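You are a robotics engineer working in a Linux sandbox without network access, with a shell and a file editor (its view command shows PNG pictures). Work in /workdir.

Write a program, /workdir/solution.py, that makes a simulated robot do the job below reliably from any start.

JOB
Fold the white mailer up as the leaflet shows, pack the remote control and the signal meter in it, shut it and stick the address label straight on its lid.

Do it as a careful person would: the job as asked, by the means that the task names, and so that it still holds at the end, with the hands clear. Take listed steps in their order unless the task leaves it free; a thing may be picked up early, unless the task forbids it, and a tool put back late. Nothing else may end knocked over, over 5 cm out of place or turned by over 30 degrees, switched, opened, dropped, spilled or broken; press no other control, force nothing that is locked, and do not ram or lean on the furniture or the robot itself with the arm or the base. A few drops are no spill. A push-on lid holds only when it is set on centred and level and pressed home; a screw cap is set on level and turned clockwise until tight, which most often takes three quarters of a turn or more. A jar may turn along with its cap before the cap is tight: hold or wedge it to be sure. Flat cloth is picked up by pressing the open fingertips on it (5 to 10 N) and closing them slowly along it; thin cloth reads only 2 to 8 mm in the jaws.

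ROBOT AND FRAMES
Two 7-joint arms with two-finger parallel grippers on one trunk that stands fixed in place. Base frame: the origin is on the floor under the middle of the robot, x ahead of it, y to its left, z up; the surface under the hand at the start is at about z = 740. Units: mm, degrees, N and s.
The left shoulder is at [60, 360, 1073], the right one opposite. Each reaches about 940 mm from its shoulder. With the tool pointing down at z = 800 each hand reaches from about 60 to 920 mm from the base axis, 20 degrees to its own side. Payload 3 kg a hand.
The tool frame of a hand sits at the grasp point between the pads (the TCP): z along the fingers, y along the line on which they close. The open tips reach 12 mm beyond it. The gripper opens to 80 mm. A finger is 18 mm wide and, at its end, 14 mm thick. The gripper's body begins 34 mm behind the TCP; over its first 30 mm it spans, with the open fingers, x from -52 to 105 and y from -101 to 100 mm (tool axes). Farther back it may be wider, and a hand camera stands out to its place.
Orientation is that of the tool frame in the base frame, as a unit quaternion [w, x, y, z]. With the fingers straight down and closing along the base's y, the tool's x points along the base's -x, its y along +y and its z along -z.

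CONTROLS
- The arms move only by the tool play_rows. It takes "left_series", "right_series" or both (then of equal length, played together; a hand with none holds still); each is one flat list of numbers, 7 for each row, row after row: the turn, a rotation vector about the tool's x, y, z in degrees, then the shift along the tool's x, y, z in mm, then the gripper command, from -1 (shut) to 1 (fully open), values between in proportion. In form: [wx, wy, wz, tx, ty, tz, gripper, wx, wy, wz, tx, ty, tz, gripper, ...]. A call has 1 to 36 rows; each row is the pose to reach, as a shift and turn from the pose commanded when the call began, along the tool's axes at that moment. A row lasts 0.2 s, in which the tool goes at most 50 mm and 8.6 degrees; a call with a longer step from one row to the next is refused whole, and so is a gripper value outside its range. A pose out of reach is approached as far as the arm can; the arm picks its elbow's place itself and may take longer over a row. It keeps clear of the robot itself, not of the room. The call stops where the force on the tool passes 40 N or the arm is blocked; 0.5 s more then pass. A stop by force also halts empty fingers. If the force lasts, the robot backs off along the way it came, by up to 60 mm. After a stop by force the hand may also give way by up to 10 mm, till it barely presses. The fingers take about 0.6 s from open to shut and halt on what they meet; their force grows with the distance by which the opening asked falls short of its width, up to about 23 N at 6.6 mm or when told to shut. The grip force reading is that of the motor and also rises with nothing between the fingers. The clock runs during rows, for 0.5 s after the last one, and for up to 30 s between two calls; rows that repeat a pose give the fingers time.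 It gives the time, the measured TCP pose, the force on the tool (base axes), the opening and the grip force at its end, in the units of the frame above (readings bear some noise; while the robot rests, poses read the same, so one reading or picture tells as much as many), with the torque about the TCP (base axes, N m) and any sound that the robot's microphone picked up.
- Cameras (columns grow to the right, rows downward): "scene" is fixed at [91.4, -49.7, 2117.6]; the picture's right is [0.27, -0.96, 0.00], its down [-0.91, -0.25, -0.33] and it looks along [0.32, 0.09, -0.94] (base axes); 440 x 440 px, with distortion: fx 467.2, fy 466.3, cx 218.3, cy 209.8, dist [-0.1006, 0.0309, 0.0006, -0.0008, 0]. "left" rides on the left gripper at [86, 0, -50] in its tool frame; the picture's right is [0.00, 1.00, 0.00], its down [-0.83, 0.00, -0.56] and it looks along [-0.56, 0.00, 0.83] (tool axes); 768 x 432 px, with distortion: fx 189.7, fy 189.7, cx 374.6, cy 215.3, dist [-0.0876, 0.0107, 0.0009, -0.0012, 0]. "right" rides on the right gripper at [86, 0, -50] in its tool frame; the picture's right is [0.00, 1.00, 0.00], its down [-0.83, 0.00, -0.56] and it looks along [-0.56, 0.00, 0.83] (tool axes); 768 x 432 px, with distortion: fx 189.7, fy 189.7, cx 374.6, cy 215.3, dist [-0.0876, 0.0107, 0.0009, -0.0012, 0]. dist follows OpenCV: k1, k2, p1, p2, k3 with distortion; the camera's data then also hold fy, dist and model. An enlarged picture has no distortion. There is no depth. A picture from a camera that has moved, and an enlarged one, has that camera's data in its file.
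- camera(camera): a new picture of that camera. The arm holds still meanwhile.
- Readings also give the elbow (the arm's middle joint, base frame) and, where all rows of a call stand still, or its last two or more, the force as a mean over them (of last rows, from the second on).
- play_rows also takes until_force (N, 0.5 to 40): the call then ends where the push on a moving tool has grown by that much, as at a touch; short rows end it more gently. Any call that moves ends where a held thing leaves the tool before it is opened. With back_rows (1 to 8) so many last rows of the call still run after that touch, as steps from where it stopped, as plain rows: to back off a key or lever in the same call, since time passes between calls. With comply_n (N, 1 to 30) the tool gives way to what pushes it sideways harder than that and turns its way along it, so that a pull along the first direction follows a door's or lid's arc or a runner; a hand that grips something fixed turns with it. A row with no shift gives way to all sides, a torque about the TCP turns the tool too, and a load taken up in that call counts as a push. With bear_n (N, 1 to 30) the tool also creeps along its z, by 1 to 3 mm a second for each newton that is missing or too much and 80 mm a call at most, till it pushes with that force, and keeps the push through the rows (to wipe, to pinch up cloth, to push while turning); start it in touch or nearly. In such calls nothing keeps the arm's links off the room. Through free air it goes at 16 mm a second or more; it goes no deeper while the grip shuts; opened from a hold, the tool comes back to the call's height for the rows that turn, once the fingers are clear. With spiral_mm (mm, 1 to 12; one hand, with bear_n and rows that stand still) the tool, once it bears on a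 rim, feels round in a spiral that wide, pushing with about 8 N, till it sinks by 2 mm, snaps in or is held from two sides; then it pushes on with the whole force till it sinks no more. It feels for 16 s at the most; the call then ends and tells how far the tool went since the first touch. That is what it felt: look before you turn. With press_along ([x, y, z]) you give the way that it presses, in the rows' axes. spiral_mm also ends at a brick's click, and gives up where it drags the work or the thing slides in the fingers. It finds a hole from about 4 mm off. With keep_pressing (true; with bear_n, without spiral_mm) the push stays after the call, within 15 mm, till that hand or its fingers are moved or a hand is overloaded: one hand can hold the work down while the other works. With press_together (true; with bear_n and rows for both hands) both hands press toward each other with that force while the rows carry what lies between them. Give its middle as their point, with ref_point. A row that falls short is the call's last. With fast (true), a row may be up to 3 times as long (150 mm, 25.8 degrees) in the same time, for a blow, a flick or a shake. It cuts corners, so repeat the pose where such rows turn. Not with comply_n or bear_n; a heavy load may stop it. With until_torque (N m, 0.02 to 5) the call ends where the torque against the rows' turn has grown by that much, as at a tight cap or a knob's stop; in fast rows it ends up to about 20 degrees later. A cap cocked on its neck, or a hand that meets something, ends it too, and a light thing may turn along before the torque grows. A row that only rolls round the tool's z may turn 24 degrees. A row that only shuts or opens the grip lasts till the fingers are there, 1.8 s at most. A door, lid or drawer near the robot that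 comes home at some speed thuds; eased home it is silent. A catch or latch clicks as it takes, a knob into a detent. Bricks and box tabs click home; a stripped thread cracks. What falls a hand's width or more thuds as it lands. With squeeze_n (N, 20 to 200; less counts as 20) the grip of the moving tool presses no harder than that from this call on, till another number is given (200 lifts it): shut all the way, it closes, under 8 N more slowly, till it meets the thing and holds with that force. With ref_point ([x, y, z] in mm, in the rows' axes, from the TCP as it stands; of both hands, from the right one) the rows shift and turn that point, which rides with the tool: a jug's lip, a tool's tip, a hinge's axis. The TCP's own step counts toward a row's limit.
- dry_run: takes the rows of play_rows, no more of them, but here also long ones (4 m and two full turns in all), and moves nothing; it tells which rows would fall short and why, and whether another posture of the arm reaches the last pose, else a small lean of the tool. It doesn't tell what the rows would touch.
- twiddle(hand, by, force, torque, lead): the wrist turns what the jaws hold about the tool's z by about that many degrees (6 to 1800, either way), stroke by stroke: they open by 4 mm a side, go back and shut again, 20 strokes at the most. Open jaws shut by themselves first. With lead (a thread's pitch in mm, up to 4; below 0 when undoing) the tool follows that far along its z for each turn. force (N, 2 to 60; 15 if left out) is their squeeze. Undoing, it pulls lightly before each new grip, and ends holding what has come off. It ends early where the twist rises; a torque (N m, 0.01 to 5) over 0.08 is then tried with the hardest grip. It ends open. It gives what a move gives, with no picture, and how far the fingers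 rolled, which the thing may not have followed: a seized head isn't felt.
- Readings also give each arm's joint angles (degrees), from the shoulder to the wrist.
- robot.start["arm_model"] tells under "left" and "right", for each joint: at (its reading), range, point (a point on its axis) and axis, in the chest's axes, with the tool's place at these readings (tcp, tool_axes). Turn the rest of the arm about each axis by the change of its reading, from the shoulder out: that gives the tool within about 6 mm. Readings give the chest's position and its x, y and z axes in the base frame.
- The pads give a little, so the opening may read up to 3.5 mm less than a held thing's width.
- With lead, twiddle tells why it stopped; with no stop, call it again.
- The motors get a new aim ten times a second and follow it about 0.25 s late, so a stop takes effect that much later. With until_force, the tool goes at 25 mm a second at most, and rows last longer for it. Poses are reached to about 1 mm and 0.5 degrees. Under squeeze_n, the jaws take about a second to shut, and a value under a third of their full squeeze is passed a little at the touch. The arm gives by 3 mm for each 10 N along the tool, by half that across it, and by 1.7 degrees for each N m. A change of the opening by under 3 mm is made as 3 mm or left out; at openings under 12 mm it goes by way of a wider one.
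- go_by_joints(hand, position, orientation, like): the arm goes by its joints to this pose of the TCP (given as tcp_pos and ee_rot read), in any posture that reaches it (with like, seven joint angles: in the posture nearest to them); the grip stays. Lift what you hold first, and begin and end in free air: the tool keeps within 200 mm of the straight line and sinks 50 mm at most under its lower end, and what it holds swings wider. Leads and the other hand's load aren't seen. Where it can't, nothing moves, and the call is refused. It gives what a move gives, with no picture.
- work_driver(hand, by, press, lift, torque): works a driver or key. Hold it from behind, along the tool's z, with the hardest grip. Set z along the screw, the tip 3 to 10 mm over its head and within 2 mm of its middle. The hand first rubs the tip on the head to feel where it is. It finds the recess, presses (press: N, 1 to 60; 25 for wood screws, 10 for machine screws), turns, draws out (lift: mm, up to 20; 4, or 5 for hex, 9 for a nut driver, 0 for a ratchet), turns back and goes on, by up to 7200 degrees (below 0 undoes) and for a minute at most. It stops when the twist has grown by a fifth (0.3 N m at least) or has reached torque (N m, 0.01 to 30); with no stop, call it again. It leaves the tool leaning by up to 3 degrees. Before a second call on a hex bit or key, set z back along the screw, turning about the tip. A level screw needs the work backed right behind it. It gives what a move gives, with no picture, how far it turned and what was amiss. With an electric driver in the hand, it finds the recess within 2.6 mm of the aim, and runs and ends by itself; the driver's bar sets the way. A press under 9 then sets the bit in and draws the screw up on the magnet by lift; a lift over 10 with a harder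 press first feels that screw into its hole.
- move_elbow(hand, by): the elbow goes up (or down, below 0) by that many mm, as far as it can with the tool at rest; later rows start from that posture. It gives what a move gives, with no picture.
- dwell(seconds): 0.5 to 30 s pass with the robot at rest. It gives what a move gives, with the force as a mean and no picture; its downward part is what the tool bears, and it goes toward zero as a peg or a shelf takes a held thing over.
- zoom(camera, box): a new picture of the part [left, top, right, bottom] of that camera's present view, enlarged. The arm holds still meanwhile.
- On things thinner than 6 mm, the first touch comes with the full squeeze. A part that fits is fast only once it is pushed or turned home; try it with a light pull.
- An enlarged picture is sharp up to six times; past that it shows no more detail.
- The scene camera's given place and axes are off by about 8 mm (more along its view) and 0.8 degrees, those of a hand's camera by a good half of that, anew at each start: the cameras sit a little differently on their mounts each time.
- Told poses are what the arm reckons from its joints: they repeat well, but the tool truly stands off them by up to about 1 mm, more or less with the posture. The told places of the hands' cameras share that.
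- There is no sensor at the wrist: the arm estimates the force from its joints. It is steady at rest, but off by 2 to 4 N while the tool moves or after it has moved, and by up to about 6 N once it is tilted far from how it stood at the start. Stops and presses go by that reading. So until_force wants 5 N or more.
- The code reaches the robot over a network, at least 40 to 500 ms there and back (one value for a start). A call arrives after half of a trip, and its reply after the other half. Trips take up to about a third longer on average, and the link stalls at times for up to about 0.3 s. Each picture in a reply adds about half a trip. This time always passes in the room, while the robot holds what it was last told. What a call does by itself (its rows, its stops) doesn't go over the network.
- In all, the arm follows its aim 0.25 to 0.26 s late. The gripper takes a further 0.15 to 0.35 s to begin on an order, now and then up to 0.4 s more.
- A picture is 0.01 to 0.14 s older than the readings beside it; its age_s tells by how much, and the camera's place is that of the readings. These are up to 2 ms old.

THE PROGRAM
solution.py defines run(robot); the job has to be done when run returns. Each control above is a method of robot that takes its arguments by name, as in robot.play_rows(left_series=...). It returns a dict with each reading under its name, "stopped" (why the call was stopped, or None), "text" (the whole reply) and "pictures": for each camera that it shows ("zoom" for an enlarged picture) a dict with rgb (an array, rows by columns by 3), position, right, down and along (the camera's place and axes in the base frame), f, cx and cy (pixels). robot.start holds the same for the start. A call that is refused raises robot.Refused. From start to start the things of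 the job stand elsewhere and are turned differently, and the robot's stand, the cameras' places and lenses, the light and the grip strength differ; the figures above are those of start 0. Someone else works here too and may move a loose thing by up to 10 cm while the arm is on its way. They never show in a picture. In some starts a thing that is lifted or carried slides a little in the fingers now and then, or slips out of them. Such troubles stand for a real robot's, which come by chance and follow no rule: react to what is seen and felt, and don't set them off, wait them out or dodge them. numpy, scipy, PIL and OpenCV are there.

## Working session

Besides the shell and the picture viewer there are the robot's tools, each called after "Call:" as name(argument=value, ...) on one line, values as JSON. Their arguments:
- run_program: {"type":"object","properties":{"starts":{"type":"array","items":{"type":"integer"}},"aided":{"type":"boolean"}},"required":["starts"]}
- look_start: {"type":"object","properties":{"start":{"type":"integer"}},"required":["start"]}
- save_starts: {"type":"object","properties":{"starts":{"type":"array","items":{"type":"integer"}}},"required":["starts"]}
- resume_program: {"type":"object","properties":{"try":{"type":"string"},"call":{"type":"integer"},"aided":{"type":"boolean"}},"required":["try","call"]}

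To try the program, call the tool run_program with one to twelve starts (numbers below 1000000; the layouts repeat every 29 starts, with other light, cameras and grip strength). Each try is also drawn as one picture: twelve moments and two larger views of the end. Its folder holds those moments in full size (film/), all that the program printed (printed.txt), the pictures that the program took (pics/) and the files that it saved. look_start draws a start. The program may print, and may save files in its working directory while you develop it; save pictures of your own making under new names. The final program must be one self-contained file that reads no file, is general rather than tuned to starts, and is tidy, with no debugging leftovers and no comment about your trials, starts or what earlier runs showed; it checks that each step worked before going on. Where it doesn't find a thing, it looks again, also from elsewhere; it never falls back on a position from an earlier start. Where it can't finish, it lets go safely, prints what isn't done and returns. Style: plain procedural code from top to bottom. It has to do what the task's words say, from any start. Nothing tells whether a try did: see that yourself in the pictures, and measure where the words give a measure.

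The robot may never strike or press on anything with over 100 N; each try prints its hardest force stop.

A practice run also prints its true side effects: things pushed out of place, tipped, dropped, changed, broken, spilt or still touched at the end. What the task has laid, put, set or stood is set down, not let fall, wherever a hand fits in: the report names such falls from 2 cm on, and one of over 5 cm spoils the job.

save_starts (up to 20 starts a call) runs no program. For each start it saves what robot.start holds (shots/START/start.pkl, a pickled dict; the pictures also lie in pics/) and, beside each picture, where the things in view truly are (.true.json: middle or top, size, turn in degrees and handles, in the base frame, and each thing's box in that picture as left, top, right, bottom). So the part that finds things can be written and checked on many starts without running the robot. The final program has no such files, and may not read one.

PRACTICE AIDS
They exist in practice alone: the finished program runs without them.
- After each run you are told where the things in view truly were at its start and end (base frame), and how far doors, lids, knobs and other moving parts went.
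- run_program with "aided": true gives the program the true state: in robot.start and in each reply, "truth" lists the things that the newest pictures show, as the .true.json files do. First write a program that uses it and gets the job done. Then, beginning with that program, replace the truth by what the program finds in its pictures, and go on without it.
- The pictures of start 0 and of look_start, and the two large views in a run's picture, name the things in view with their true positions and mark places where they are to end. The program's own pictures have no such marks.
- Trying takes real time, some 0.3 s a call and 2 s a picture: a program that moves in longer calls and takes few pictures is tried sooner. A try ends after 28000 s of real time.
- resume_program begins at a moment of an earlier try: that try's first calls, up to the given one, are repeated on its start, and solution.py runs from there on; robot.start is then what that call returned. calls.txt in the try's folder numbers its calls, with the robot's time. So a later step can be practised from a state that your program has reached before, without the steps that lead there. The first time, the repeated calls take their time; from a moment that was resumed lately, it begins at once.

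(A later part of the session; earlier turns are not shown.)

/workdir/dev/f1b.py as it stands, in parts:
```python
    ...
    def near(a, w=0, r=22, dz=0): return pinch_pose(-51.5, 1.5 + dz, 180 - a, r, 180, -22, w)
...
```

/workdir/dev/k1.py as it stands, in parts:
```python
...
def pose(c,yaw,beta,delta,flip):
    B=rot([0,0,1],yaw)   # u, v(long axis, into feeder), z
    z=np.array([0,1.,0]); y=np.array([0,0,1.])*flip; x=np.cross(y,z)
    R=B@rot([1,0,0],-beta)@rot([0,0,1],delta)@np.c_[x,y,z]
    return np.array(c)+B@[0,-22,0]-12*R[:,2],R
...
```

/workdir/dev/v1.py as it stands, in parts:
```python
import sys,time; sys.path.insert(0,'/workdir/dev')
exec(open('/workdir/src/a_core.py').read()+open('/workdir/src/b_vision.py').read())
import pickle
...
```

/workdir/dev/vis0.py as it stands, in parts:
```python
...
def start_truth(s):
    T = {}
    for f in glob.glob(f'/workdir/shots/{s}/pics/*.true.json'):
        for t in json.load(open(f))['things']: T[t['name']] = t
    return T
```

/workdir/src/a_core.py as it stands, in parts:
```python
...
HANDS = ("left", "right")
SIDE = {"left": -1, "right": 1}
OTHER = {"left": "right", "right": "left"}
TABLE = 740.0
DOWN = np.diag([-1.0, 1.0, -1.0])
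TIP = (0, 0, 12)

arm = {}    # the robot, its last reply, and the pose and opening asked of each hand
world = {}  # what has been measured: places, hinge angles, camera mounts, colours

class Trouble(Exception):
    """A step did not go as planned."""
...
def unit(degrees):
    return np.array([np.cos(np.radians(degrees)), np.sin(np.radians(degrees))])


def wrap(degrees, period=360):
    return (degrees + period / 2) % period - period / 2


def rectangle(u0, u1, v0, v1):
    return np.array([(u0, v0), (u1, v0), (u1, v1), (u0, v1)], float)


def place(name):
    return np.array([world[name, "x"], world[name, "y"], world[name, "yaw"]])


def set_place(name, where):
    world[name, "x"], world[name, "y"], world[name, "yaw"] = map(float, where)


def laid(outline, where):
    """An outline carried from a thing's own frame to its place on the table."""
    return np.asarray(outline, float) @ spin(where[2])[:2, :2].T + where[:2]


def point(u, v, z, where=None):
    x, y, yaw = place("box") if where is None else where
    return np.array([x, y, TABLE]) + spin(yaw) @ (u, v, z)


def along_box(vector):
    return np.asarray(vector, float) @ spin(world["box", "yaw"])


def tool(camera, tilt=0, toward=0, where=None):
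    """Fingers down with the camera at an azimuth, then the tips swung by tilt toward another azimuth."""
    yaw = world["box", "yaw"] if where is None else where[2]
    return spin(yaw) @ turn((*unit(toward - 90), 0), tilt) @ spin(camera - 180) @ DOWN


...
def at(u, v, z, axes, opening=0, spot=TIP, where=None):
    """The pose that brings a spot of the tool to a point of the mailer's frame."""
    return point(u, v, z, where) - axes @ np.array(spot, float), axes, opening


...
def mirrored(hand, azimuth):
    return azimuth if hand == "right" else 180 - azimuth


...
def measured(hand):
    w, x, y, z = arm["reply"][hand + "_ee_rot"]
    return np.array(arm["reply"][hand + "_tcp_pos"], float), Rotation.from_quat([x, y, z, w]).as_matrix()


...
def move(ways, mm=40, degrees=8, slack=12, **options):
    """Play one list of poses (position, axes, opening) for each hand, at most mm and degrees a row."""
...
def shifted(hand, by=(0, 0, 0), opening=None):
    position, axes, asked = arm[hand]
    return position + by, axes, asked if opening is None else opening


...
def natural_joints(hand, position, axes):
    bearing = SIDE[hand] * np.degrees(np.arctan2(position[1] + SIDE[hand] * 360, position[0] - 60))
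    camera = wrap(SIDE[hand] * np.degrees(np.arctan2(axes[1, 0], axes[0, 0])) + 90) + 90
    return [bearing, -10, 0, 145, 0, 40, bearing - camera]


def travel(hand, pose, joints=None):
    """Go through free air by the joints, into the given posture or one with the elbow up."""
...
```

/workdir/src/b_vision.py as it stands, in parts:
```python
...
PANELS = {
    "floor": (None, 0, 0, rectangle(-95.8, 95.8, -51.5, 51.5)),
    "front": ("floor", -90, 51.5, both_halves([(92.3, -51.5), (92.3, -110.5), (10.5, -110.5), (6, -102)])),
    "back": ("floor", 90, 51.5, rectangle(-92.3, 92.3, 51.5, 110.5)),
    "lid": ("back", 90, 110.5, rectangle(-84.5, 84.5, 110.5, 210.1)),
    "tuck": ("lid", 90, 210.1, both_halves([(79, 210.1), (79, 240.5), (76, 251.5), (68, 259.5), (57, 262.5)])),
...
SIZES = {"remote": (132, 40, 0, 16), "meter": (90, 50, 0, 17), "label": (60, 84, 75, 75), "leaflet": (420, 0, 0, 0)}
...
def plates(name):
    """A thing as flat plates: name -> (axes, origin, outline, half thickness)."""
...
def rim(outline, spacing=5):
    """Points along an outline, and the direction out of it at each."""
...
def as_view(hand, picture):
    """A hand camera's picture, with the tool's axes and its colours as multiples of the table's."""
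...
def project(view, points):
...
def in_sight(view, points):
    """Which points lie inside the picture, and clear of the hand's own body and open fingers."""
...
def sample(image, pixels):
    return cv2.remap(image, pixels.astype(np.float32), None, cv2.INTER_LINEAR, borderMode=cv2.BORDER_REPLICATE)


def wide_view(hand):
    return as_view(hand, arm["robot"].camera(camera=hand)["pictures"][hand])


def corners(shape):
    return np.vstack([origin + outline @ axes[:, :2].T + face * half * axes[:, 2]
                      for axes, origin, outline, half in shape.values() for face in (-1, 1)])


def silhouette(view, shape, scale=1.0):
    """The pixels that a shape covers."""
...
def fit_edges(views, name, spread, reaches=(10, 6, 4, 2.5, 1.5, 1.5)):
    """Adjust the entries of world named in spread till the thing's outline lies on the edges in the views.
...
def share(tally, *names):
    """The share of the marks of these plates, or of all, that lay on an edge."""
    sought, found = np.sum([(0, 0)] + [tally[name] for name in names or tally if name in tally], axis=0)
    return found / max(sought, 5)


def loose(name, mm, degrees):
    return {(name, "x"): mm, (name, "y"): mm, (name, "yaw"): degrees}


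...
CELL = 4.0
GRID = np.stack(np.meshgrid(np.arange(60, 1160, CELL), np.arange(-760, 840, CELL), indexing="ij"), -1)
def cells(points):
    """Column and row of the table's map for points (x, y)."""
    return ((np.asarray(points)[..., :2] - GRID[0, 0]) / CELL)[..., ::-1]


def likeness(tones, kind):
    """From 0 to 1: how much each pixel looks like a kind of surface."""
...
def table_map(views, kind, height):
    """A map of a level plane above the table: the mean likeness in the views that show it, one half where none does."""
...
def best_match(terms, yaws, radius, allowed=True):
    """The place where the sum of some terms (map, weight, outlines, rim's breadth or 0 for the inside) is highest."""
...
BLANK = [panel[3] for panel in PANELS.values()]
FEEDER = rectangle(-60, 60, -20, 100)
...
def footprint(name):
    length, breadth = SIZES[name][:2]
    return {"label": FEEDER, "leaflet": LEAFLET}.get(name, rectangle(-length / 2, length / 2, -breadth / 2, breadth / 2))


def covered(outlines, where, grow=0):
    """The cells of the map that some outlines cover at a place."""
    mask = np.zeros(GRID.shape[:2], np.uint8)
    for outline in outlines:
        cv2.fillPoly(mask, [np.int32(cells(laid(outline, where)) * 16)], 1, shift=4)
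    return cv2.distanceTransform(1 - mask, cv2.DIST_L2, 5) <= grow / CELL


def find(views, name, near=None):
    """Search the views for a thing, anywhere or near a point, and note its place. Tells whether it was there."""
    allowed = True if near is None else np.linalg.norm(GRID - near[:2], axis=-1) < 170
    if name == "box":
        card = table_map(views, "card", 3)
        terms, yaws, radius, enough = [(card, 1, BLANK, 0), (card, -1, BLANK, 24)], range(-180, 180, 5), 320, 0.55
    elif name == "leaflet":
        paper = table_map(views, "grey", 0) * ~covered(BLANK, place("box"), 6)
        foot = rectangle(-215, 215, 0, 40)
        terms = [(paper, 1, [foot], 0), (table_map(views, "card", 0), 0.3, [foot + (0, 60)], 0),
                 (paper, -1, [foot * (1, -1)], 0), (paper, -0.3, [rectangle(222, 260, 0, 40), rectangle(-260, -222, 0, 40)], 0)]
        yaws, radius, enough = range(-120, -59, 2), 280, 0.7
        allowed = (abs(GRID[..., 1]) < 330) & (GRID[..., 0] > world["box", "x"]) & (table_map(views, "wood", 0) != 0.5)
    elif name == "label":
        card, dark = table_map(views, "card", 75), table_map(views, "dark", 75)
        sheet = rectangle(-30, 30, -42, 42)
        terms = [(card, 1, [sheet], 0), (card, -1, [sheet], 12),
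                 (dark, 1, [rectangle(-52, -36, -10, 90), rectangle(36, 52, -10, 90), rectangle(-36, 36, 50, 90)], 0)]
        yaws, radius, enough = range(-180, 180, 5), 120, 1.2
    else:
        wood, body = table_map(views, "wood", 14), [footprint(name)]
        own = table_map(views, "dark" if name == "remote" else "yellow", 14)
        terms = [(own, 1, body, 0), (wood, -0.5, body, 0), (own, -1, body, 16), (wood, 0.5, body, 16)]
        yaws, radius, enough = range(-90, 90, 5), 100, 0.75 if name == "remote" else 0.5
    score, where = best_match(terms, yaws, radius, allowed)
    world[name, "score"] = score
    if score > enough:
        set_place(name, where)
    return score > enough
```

```bash
cd /workdir; python3 - <<'E'
import re
p='/workdir/src/b_vision.py'; s=open(p).read()
i=s.index('def find(views, name, near=None):')
s=s[:i]+'''def find_table(views):
    """Note the front edge and the two ends of the wooden top."""
    wood = table_map(views, "wood", 0)
    rows, columns = np.median(wood[:, 80:-80], axis=1), np.median(wood[80:180], axis=0)
    bounds = []
    for profile, places in ((rows, GRID[:, 0, 0]), (columns, GRID[0, :, 1])):
        gain = np.cumsum(profile - 0.6)
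        bounds.append((places[np.argmin(gain[:len(gain) // 2])], places[np.argmax(gain)]))
    world["edge"], world["ends"] = bounds[0][0], bounds[1]


def on_table(margin=0):
    return ((GRID[..., 0] > world["edge"] + margin) & (GRID[..., 0] < world["edge"] + 680 - margin)
            & (GRID[..., 1] > world["ends"][0] + margin) & (GRID[..., 1] < world["ends"][1] - margin))


def plan_view():
    """The outlines of the mailer's panels from above, in its own frame, as it is folded now."""
    outlines = []
    for axes, origin, outline, _ in plates("box").values():
        outlines.append(along_box(origin + outline @ axes[:, :2].T - point(0, 0, 0))[:, :2])
    return outlines


def find(views, name, near=None):
    """Search the views for a thing, anywhere or near a point, and note its place. Tells whether it was there."""
    allowed = on_table(-20)
    if near is not None:
        allowed = allowed & (np.linalg.norm(GRID - near[:2], axis=-1) < 170)
    if name == "box":
        card = table_map(views, "card", corners(plates("box"))[:, 2].mean() - TABLE)
        terms = [(card, 1, plan_view(), 0), (card, -1, plan_view(), 24)]
        yaws, radius, enough = range(-180, 180, 5), 320, 0.5
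    elif name == "leaflet":
        paper = table_map(views, "grey", 0) * ~covered(plan_view(), place("box"), 6)
        foot, beside = rectangle(-215, 215, 0, 40), rectangle(222, 260, 0, 40)
        terms = [(paper, 1, [foot], 0), (paper, -1, [-foot], 0), (paper, -0.3, [beside, beside * (-1, 1)], 0),
                 (table_map(views, "card", 0), 0.3, [foot + (0, 60)], 0)]
        yaws, radius, enough = range(-120, -59, 2), 280, 0.7
    elif name == "label":
        card, dark = table_map(views, "card", 75), table_map(views, "dark", 75)
        sheet, beside = rectangle(-30, 30, -42, 42), rectangle(36, 52, -10, 90)
        terms = [(card, 1, [sheet], 0), (card, -1, [sheet], 12),
                 (dark, 1, [beside, beside * (-1, 1), rectangle(-36, 36, 50, 90)], 0)]
        yaws, radius, enough = range(-180, 180, 5), 120, 1.2
    else:
        own, body = table_map(views, "dark" if name == "remote" else "yellow", 14), [footprint(name)]
        terms = [(own, 1, body, 0), (own, -1, body, 20)]
        yaws, radius, enough = range(-90, 90, 5), 100, 0.5 if name == "remote" else 0.3
        if ("label", "x") in world:
            allowed = allowed & ~covered([FEEDER], place("label"), 20)
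    score, where = best_match(terms, yaws, radius, allowed)
    world[name, "score"] = score
    if score > enough:
        set_place(name, where)
    return score > enough


def close_view(hand, name, margin=30):
    """An enlarged picture of a thing, from where the hand is."""
    position, axes = measured(hand)
    lens = dict(world[hand, "lens"], position=position + axes @ CAMERA, tool=axes)
    points = corners(plates(name))
    pixels = project(lens, points)
    border = margin * lens["f"] / np.linalg.norm(points - lens["position"], axis=1).min()
    size = np.array(lens["rgb"].shape[1::-1])
    low = np.clip(pixels.min(axis=0) - border, 0, size - 60)
    high = np.clip(pixels.max(axis=0) + border, low + 60, size)
    box = [int(number) for number in (*low, *high)]
    return as_view(hand, arm["robot"].zoom(camera=hand, box=box)["pictures"]["zoom"])


def search_hinges(views, hinges):
    """Set each hinge in turn to the angle at which the mailer best covers the card in the views."""
    scores = []
    for view in views:
        size = tuple(int(length * 0.25) for length in view["rgb"].shape[1::-1])
        grey = cv2.resize(likeness(view["tones"], "grey"), size, interpolation=cv2.INTER_AREA)
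        area = (np.linalg.norm(view["position"] - point(0, 0, 0)) / (0.25 * view["f"])) ** 2
        scores.append((2 * grey - 1) * area)
    for hinge, angles in hinges.items():
        expected, totals = world[hinge], []
        for world[hinge] in angles:
            shape = plates("box")
            totals.append(sum(np.sum(score * silhouette(view, shape, 0.25)) for view, score in zip(views, scores))
                          - 4 * abs(world[hinge] - expected))
        world[hinge] = float(angles[np.argmax(totals)])
'''
s=s.replace('''def wide_view(hand):
    return as_view(hand, arm["robot"].camera(camera=hand)["pictures"][hand])''','''def wide_view(hand):
    world[hand, "lens"] = as_view(hand, arm["robot"].camera(camera=hand)["pictures"][hand])
    return world[hand, "lens"]''')
open(p,'w').write(s)
p='/workdir/src/a_core.py'; s=open(p).read()
s=s.replace('TIP = (0, 0, 12)\n','TIP = (0, 0, 12)\nCAMERA = (86, 0, -50)\nITEMS = ("remote", "meter")\n')
open(p,'w').write(s)
E
cat > src/c_look.py <<'E'


# ---------------------------------------------------------------- looking

def rise(height=200):
    """Take both hands straight up to a height above the table."""
    ways = {hand: [shifted(hand, (0, 0, TABLE + height - arm[hand][0][2]))]
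            for hand in HANDS if arm[hand][0][2] < TABLE + height - 5}
    if ways:
        move(ways, slack=60)


def bring_hands(poses):
    """Take both hands through free air to two poses, the one whose way is clearer first."""
    rise()
    room = {hand: np.linalg.norm(poses[hand][0][:2] - arm[OTHER[hand]][0][:2]) for hand in HANDS}
    for hand in sorted(HANDS, key=room.get, reverse=True):
        travel(hand, poses[hand])
    move({hand: [poses[hand]] * 3 for hand in HANDS})


def overhead(camera=270, tilt=15, u=130, v=-35, z=330):
    """Poses that hold the two cameras left and right above the middle of the mailer."""
    points = corners(plates("box"))
    where = (*(points.min(axis=0) + points.max(axis=0))[:2] / 2, -90)
    return {hand: at(SIDE[hand] * u, v, z, tool(mirrored(hand, camera), tilt, 270, where), 80, CAMERA, where)
            for hand in HANDS}


def look(**hinges):
    """Measure the mailer from above. Hinges that may stand anywhere are given with the angles to try."""
    bring_hands(overhead())
    hinges = {name.replace("_", " "): angles for name, angles in hinges.items()}
    spread = {name: 20 if name in hinges else 3 for name in PANELS if name != "floor"}
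    before = dict(world)
    for attempt in range(3):
        if attempt:
            world.update(before)
            if attempt == 2:
                bring_hands(overhead(z=420))
            if not find([wide_view(hand) for hand in HANDS], "box", place("box") if attempt == 1 else None):
                continue
            move({hand: [pose] for hand, pose in overhead().items()})
        views = [close_view(hand, "box") for hand in HANDS]
        fit_edges(views, "box", loose("box", 20, 10), (20, 12, 6))
        search_hinges(views, hinges)
        tally = fit_edges(views, "box", {**loose("box", 10, 5), **spread}, (6, 4, 2.5, 1.5, 1.5))
        if share(tally) > 0.55:
            return tally
    raise Trouble("the mailer was not found")


def calibrate():
    """Find how the hand cameras sit on their mounts, from pictures of the flat blank taken from three sides."""
    mounts = {(hand, k): 4 if k < 3 else 0.5 for hand in HANDS for k in range(6)}
    for _ in range(3):
        views = []
        for poses in (overhead(), overhead(0, 0, 250, 0, 260), overhead(90, 0, 130, 130, 290), overhead(z=270)):
            move({hand: [pose] for hand, pose in poses.items()})
            views += [close_view(hand, "box") for hand in HANDS]
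        world.update(dict.fromkeys(mounts, 0.0))
        fit_edges(views, "box", {**loose("box", 30, 10), **mounts}, (20, 14, 10, 6, 4, 2.5, 1.5))
        if min(share(fit_edges([view], "box", loose("box", 0.01, 0.01), (2,))) for view in views) > 0.6:
            return
        world.update(dict.fromkeys(mounts, 0.0))
        find([wide_view(hand) for hand in HANDS], "box")
    raise Trouble("the flat mailer could not be measured")


def survey():
    """Find the table and everything on it."""
    views, names = [], ("box", "leaflet", "label", *ITEMS)
    for x, apart, z in ((440, 200, 400), (540, 330, 370), (360, 140, 450)):
        where = (x, 30, -90)
        move({hand: [at(SIDE[hand] * apart, 0, z, tool(270, 15, 270, where), 80, CAMERA, where)] for hand in HANDS})
        views += [wide_view(hand) for hand in HANDS]
        find_table(views)
        if all(find(views, name) for name in names):
            break
    else:
        raise Trouble("not all of the things were found")
    calibrate()
    find_table(views)
    for name in names[1:]:
        find(views, name, place(name))


def relocate(hand, name):
    """Measure a loose thing from where the hand is. Tells how far it lay from where it was last seen."""
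    before = place(name)
    view = wide_view(hand)
    if not find([view], name, before):
        return np.inf
    fit_edges([close_view(hand, name)], name, loose(name, 10, 8))
    return np.linalg.norm(place(name)[:2] - before[:2]) + abs(wrap(place(name)[2] - before[2], 180))
E
cat > src/d_plan.py <<'E'


# ---------------------------------------------------------------- room to work

# The room that the card and the hands take in each stage: rectangles of the mailer's frame and their lowest height.
SIDES = (rectangle(-222, 222, -55, 55), 0)
ZONES = {
    "flaps": [SIDES, (rectangle(-140, 140, -145, 200), 0), (rectangle(-80, 80, 200, 265), 0),
              (rectangle(-175, 175, 155, 185), 0), (rectangle(0, 110, 180, 372), 31), (rectangle(-260, 260, 60, 222), 46)],
    "ears": [SIDES, (rectangle(-140, 140, -60, 212), 0), (rectangle(-80, 80, 212, 236), 40),
             (rectangle(-286, 286, -104, 104), 48), (rectangle(-245, 245, -195, 195), 70)],
    "lid": [(rectangle(-110, 110, -60, 160), 0), (rectangle(-245, 110, 0, 262), 25), (rectangle(-200, 140, -170, 0), 30)],
}
for side, sign in SIDE.items():
    ZONES[side] = [SIDES, (rectangle(-100, 100, 0, 180), 45), (rectangle(0, 256, -45, -15) * (sign, 1), 0),
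                   (rectangle(0, 343, -63, 23) * (sign, 1), 46), (rectangle(-200, 255, -160, 80) * (sign, 1), 57)]

# Points on the body of a hand, its camera and its wrist, in the tool's frame.
HAND = np.array([(x, y, z) for x in (-31, 31) for y in range(-102, 103, 17) for z in (-34, -100)]
                + [(x, y, -160) for x in (-45, 45) for y in (-45, 45)]
                + [(-52, 17, -46), (-52, -17, -46), (68, 0, -57), (86, 12, -45), (86, -12, -45), (105, 0, -68)], float)


def heights(names):
    """How high some things stand over each cell of the map, with a margin round them."""
    top = np.full(GRID.shape[:2], -1.0)
    for name in names:
        height = SIZES[name][3] + 5
        if name == "leaflet":
            height = np.clip(((GRID - place(name)[:2]) @ unit(world[name, "yaw"] + 90) + 10) * 1.54, 3, 275)
        top = np.where(covered([footprint(name)], place(name), 10), np.maximum(top, height), top)
    return top


def under(image, points):
    """The values of a map under points (x, y)."""
    column, row = np.moveaxis(np.round(cells(points)).astype(int), -1, 0)
    return image[np.clip(row, 0, image.shape[0] - 1), np.clip(column, 0, image.shape[1] - 1)]


def collides(top, pose):
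    position, axes, opening = pose
    fingers = [(x, y * (opening / 2 + 13), 12) for x in (-9, 9) for y in (-1, 1)]
    points = position + np.vstack([HAND, fingers]) @ axes.T
    return np.any(np.maximum(under(top, points), -5) > points[:, 2] - TABLE)


def within_reach(hand, pose):
    distance = np.hypot(pose[0][0] - 60, pose[0][1] + SIDE[hand] * 360)
    return 295 < distance < 820 and -195 < natural_joints(hand, *pose[:2])[6] < 105


def filled(zone):
    """Points (u, v, z) that fill a zone."""
    blocks = []
    for outline, z in zone:
        (u0, v0), (u1, v1) = outline.min(axis=0), outline.max(axis=0)
        grid = np.meshgrid(np.linspace(u0, u1, int((u1 - u0) / 25) + 2), np.linspace(v0, v1, int((v1 - v0) / 25) + 2), [z])
        blocks.append(np.stack(grid, -1).reshape(-1, 3))
    return np.vstack(blocks)


def loose_items():
    return [name for name in ITEMS if name not in world["packed"]]


def work_place(stage, start):
    """The best place for a stage of the folding, with the lid away from the robot; the start if that will do."""
    points = filled(ZONES[stage])
    fixed, others = heights(("label", "leaflet")), [heights([name]) for name in loose_items()]
    nearest = max(world["edge"] + 75, {"flaps": 310, "ears": 425}.get(stage, 400))
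    liked = 500 if stage == "lid" else 450
    grid = np.stack(np.meshgrid(np.arange(nearest + 3, 640, 8), np.arange(-120, 240, 8)), -1).reshape(-1, 2)
    options = [(grid, yaw, 25 + abs(yaw + 90) * 4) for yaw in (-100, -90, -80)]
    if abs(wrap(start[2] + 90)) < 12 and start[0] > nearest - 4:
        options.append((start[None, :2], start[2], max(0, abs(wrap(start[2] + 90)) - 3) * 4))
    best = (np.inf, None)
    for middles, yaw, cost in options:
        spots = middles[:, None] + laid(points[:, :2], (0, 0, yaw))
        cost = (cost + 0.25 * abs(middles[:, 0] - liked) + 0.004 * middles[:, 1] ** 2
                + 0.05 * np.linalg.norm(middles - start[:2], axis=1)
                + 150 * np.sum(under(fixed, spots) > points[:, 2], axis=1)
                + sum(45 * np.any(under(top, spots) > points[:, 2], axis=1) for top in others))
        if cost.min() < best[0]:
            best = (cost.min(), np.array([*middles[np.argmin(cost)], yaw]))
    return best[1]


def between(start, goal, about=(0, 0)):
    """Places at small steps from one to another, with a point of the mailer going in a straight line."""
    first, last = laid(about, start), laid(about, goal)
    count = int(max(np.linalg.norm(last - first) / 12, abs(goal[2] - start[2]) / 3)) + 1
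    yaws = np.linspace(start[2], goal[2], count + 1)[1:]
    middles = np.linspace(first, last, count + 1)[1:]
    return [np.array([*(middle - np.array(about) @ np.array([unit(yaw), unit(yaw + 90)])), yaw])
            for middle, yaw in zip(middles, yaws)]


def slide_path(start, goal):
    """A way for the flat blank that keeps clear of things: slide to a free spot, turn there, slide to the goal."""
    middle = (0, 45)
    outline = np.vstack([rim(panel, 14)[0][:, :2] for panel in BLANK if np.ptp(panel, axis=0).min() > 14])
    gaps = [cv2.distanceTransform(np.uint8(~covered([footprint(name)], place(name))), cv2.DIST_L2, 5) * CELL
            for name in ("label", "leaflet", *loose_items())]
    short = wrap(goal[2] - start[2])
    best = (np.inf, None)
    for swing in (short, short - np.sign(short) * 360)[:1 + (abs(short) > 120)]:
        end = np.array([*goal[:2], start[2] + swing])
        paths = [between(start, end, middle)]
        for x in np.arange(max(world["edge"] + 110, 380), world["leaflet", "x"] - 180, 25):
            for y in range(-100, 230, 30):
                first, second = (np.array([*((x, y) - laid(middle, (0, 0, yaw))), yaw]) for yaw in (start[2], end[2]))
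                paths.append(between(start, first) + between(first, second, middle) + between(second, end))
        for path in paths:
            steps = np.array(path)
            cosine, sine = unit(steps[:, 2])[..., None]
            spots = steps[:, None, :2] + np.stack([cosine * outline[:, 0] - sine * outline[:, 1],
                                                   sine * outline[:, 0] + cosine * outline[:, 1]], -1)
            room = [under(gap, spots).min(axis=1) for gap in gaps]
            cost = (len(path) + sum(np.sum(np.maximum(0, 16 - gap) ** 2) / 8 for gap in room[:2])
                    + sum(25 * (gap.min() < 10) for gap in room[2:]))
            if cost < best[0]:
                best = (cost, path)
    return best[1]


def room_taken(stage, where, path=()):
    """The cells that have to be free of loose things for a stage and for the way to it."""
    low = [outline for outline, z in ZONES[stage] if z < 25]
    taken = covered(low, where, 10)
    for step in path:
        taken |= covered(plan_view(), step, 8)
    return taken
E
cat > dev/p1.py <<'E'
import sys,time; sys.path.insert(0,'/workdir/dev')
exec(''.join(open('/workdir/src/'+f).read() for f in ('a_core.py','b_vision.py','c_look.py','d_plan.py')))
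import pickle
from vis0 import start_truth
np.set_printoptions(precision=0,suppress=True,linewidth=200)
N={'box':'white mailer','remote':'remote control','meter':'signal meter','label':'address label'}
def load(s):
    world.clear(); world.update({(h,k):0. for h in HANDS for k in range(6)}); world.update({p:0. for p in PANELS}); set_place('box',(0,0,0)); world['packed']=[]
    views=[];T={}
    for k in (s,s+29):
        if k>48: continue
        st=pickle.load(open(f'/workdir/shots/{k}/start.pkl','rb')); arm['reply']=st; T.update(start_truth(k))
        for h in HANDS: world.pop((h,'wood'),None); views.append(as_view(h,st['pictures'][h]))
    find_table(views)
    for n,t in N.items():
        t=T[t]; set_place(n,np.r_[np.array(t['centre'][:2])+(4*unit(t['yaw']+90) if n=='box' else 0),t['yaw']])
    find(views,'leaflet')
    return views
if __name__=='__main__':
  L={}
  for s in range(29):
    load(s); L[s]={k:v for k,v in world.items() if 'lens' not in k}
    print(s,world['edge'],np.array(world['ends'])-world['leaflet','y'],place('leaflet'),world['leaflet','x']-world['edge'])
  pickle.dump(L,open('/workdir/dev/layouts.pkl','wb'))
E
python3 dev/p1.py
```

```text
0 344.0 [-648.  612.] [780. 128. -86.] 436.0Traceback (most recent call last):
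  File "/workdir/dev/p1.py", line 23, in <module>
    print(s,world['edge'],np.array(world['ends'])-world['leaflet','y'],place('leaflet'),world['leaflet','x']-world['edge'])
                                                  ~~~~~^^^^^^^^^^^^^^^
KeyError: ('leaflet', 'y')
```

```bash
cd /workdir; cat > dev/v2.py <<'E'
exec(open('/workdir/dev/p1.py').read().split("if __name__")[0])
ims=[]
for s in map(int,sys.argv[1:]):
    views=load(s); w=table_map(views,'wood',0); print(s,world['edge'],world['ends'],world['leaflet','score'])
    ims.append(np.uint8(w[::-1,::-1]*255))
cv2.imwrite('/workdir/pics/m.png',np.vstack([np.hstack(ims[:3]),np.hstack(ims[3:])]))
E
python3 dev/v2.py 0 1 2 7 13 19
```

```text
0 344.0 (np.float64(-520.0), np.float64(740.0)) 1.1157395
1 524.0 (np.float64(36.0), np.float64(-760.0)) -inf
2 188.0 (np.float64(-476.0), np.float64(720.0)) 0.9690442
7 244.0 (np.float64(-580.0), np.float64(636.0)) 1.1159227
13 512.0 (np.float64(-572.0), np.float64(-132.0)) 0.6040054
19 536.0 (np.float64(36.0), np.float64(-760.0)) -inf
```

View /workdir/pics/m.png

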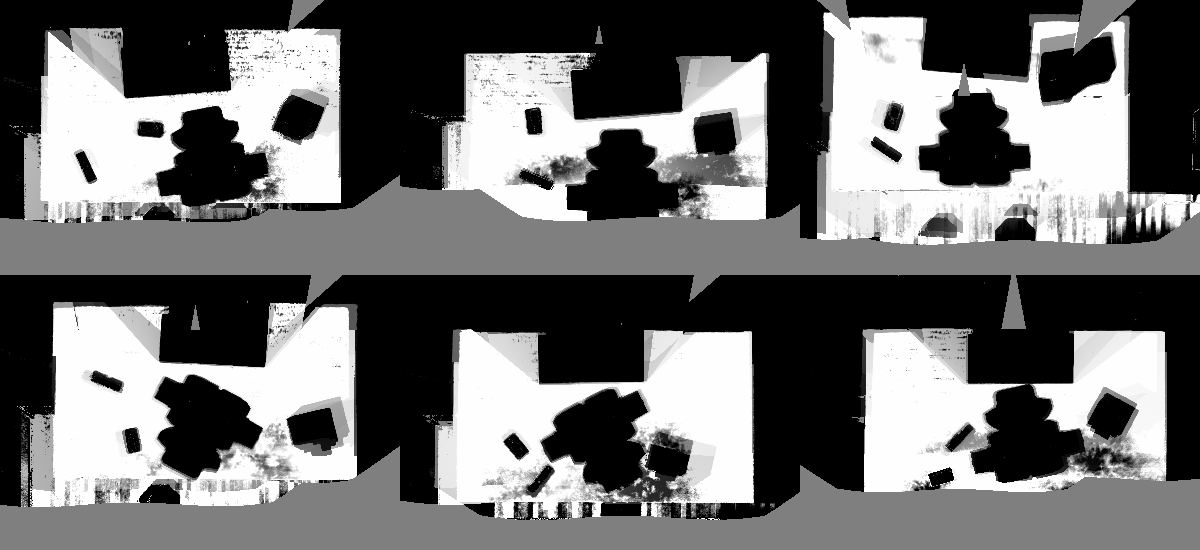

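```bash
cd /workdir; python3 - <<'E'
p='/workdir/src/b_vision.py'; s=open(p).read()
i=s.index('def find_table(views):'); j=s.index('def plan_view():')
s=s[:i]+'''def find_table(views):
    """Note the two ends of the wooden top, and its front edge: the step that the views show at the same place."""
    wood = np.mean(table_map(views, "wood", 0)[abs(GRID[:, 0, 0] - 700) < 160], axis=0)
    gain, across = np.cumsum(wood - 0.3), GRID[0, :, 1]
    world["ends"] = (across[np.argmin(gain[across < 0])], across[np.argmax(gain)])
    near = GRID[GRID[:, 0, 0] < 520][:, abs(across - np.mean(world["ends"])) < 450]
    points = np.dstack([near, np.full(near.shape[:2], TABLE)])
    total, count = 0, 0.5
    for view in views:
        shade = np.log(sample(view["tones"], project(view, points))[..., 2] + 0.1)
        step = np.zeros_like(shade)
        step[2:-2] = abs(shade[4:] - shade[:-4])
        seen = in_sight(view, points) & in_sight(view, points - (12, 0, 0))
        rows = seen.mean(axis=1) > 0.4
        total = total + rows * np.sqrt([np.median(row[known]) if known.any() else 0 for row, known in zip(step, seen)])
        count = count + rows
    world["edge"] = near[np.argmax(total / count), 0, 0]


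def on_table(margin=0):
    return ((GRID[..., 0] > world["edge"] + margin) & (GRID[..., 0] < world["edge"] + 660 - margin)
            & (GRID[..., 1] > world["ends"][0] + margin) & (GRID[..., 1] < world["ends"][1] - margin))


'''+s[j:]
open(p,'w').write(s)
E
sed -i "s/    find(views,'leaflet')/    e=world['edge']; world['edge']=250; find(views,'leaflet'); world['edge']=e/" dev/p1.py; python3 dev/p1.py
```

```text
0 344.0 [-652.  544.] [780. 128. -86.] 436.0
1 476.0 [-556.  720.] [692. -76. -86.] 216.0
2 392.0 [-628.  576.] [856. 144. -96.] 464.0
3 392.0 [-620.  608.] [856.  84. -88.] 464.0
4 504.0 [-616.  584.] [764. -60. -90.] 260.0
5 368.0 [-680.  536.] [768.  40. -94.] 400.0
6 200.0 [-692.  508.] [716. 160. -92.] 516.0
7 344.0 [-576.  632.] [800.  -8. -92.] 456.0
8 472.0 [-608.  596.] [724. -20. -90.] 252.0
9 284.0 [-560.  640.] [748. -20. -98.] 464.0
10 388.0 [-720.  488.] [876. 236. -92.] 488.0
11 384.0 [-588.  624.] [856. 100. -88.] 472.0
12 292.0 [-584.  608.] [768.  20. -92.] 476.0
13 244.0 [-640.  560.] [728.  64. -88.] 484.0
14 452.0 [-600.  616.] [688. -88. -88.] 236.0
15 492.0 [-704.  504.] [716.  28. -88.] 224.0
16 344.0 [-636.  632.] [808.   4. -86.] 464.0
17 344.0 [-620.  644.] [800. -12. -88.] 456.0
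18 184.0 [-656.  544.] [692.  76. -84.] 508.0
19 508.0 [-592.  616.] [724. -40. -90.] 216.0
20 256.0 [-560.  644.] [708.  28. -90.] 452.0
21 348.0 [-656.  544.] [828.  72. -90.] 480.0
22 508.0 [-648.  656.] [724. -48. -96.] 216.0
23 504.0 [-572.  624.] [720.  -8. -94.] 216.0
24 356.0 [-688.  512.] [828. 164. -90.] 472.0
25 468.0 [-656.  568.] [700.  60. -86.] 232.0
26 472.0 [-624.  564.] [672.  64. -78.] 200.0
27 468.0 [-604.  676.] [764.  24. -88.] 296.0
28 344.0 [-588.  608.] [792.  12. -96.] 448.0
```

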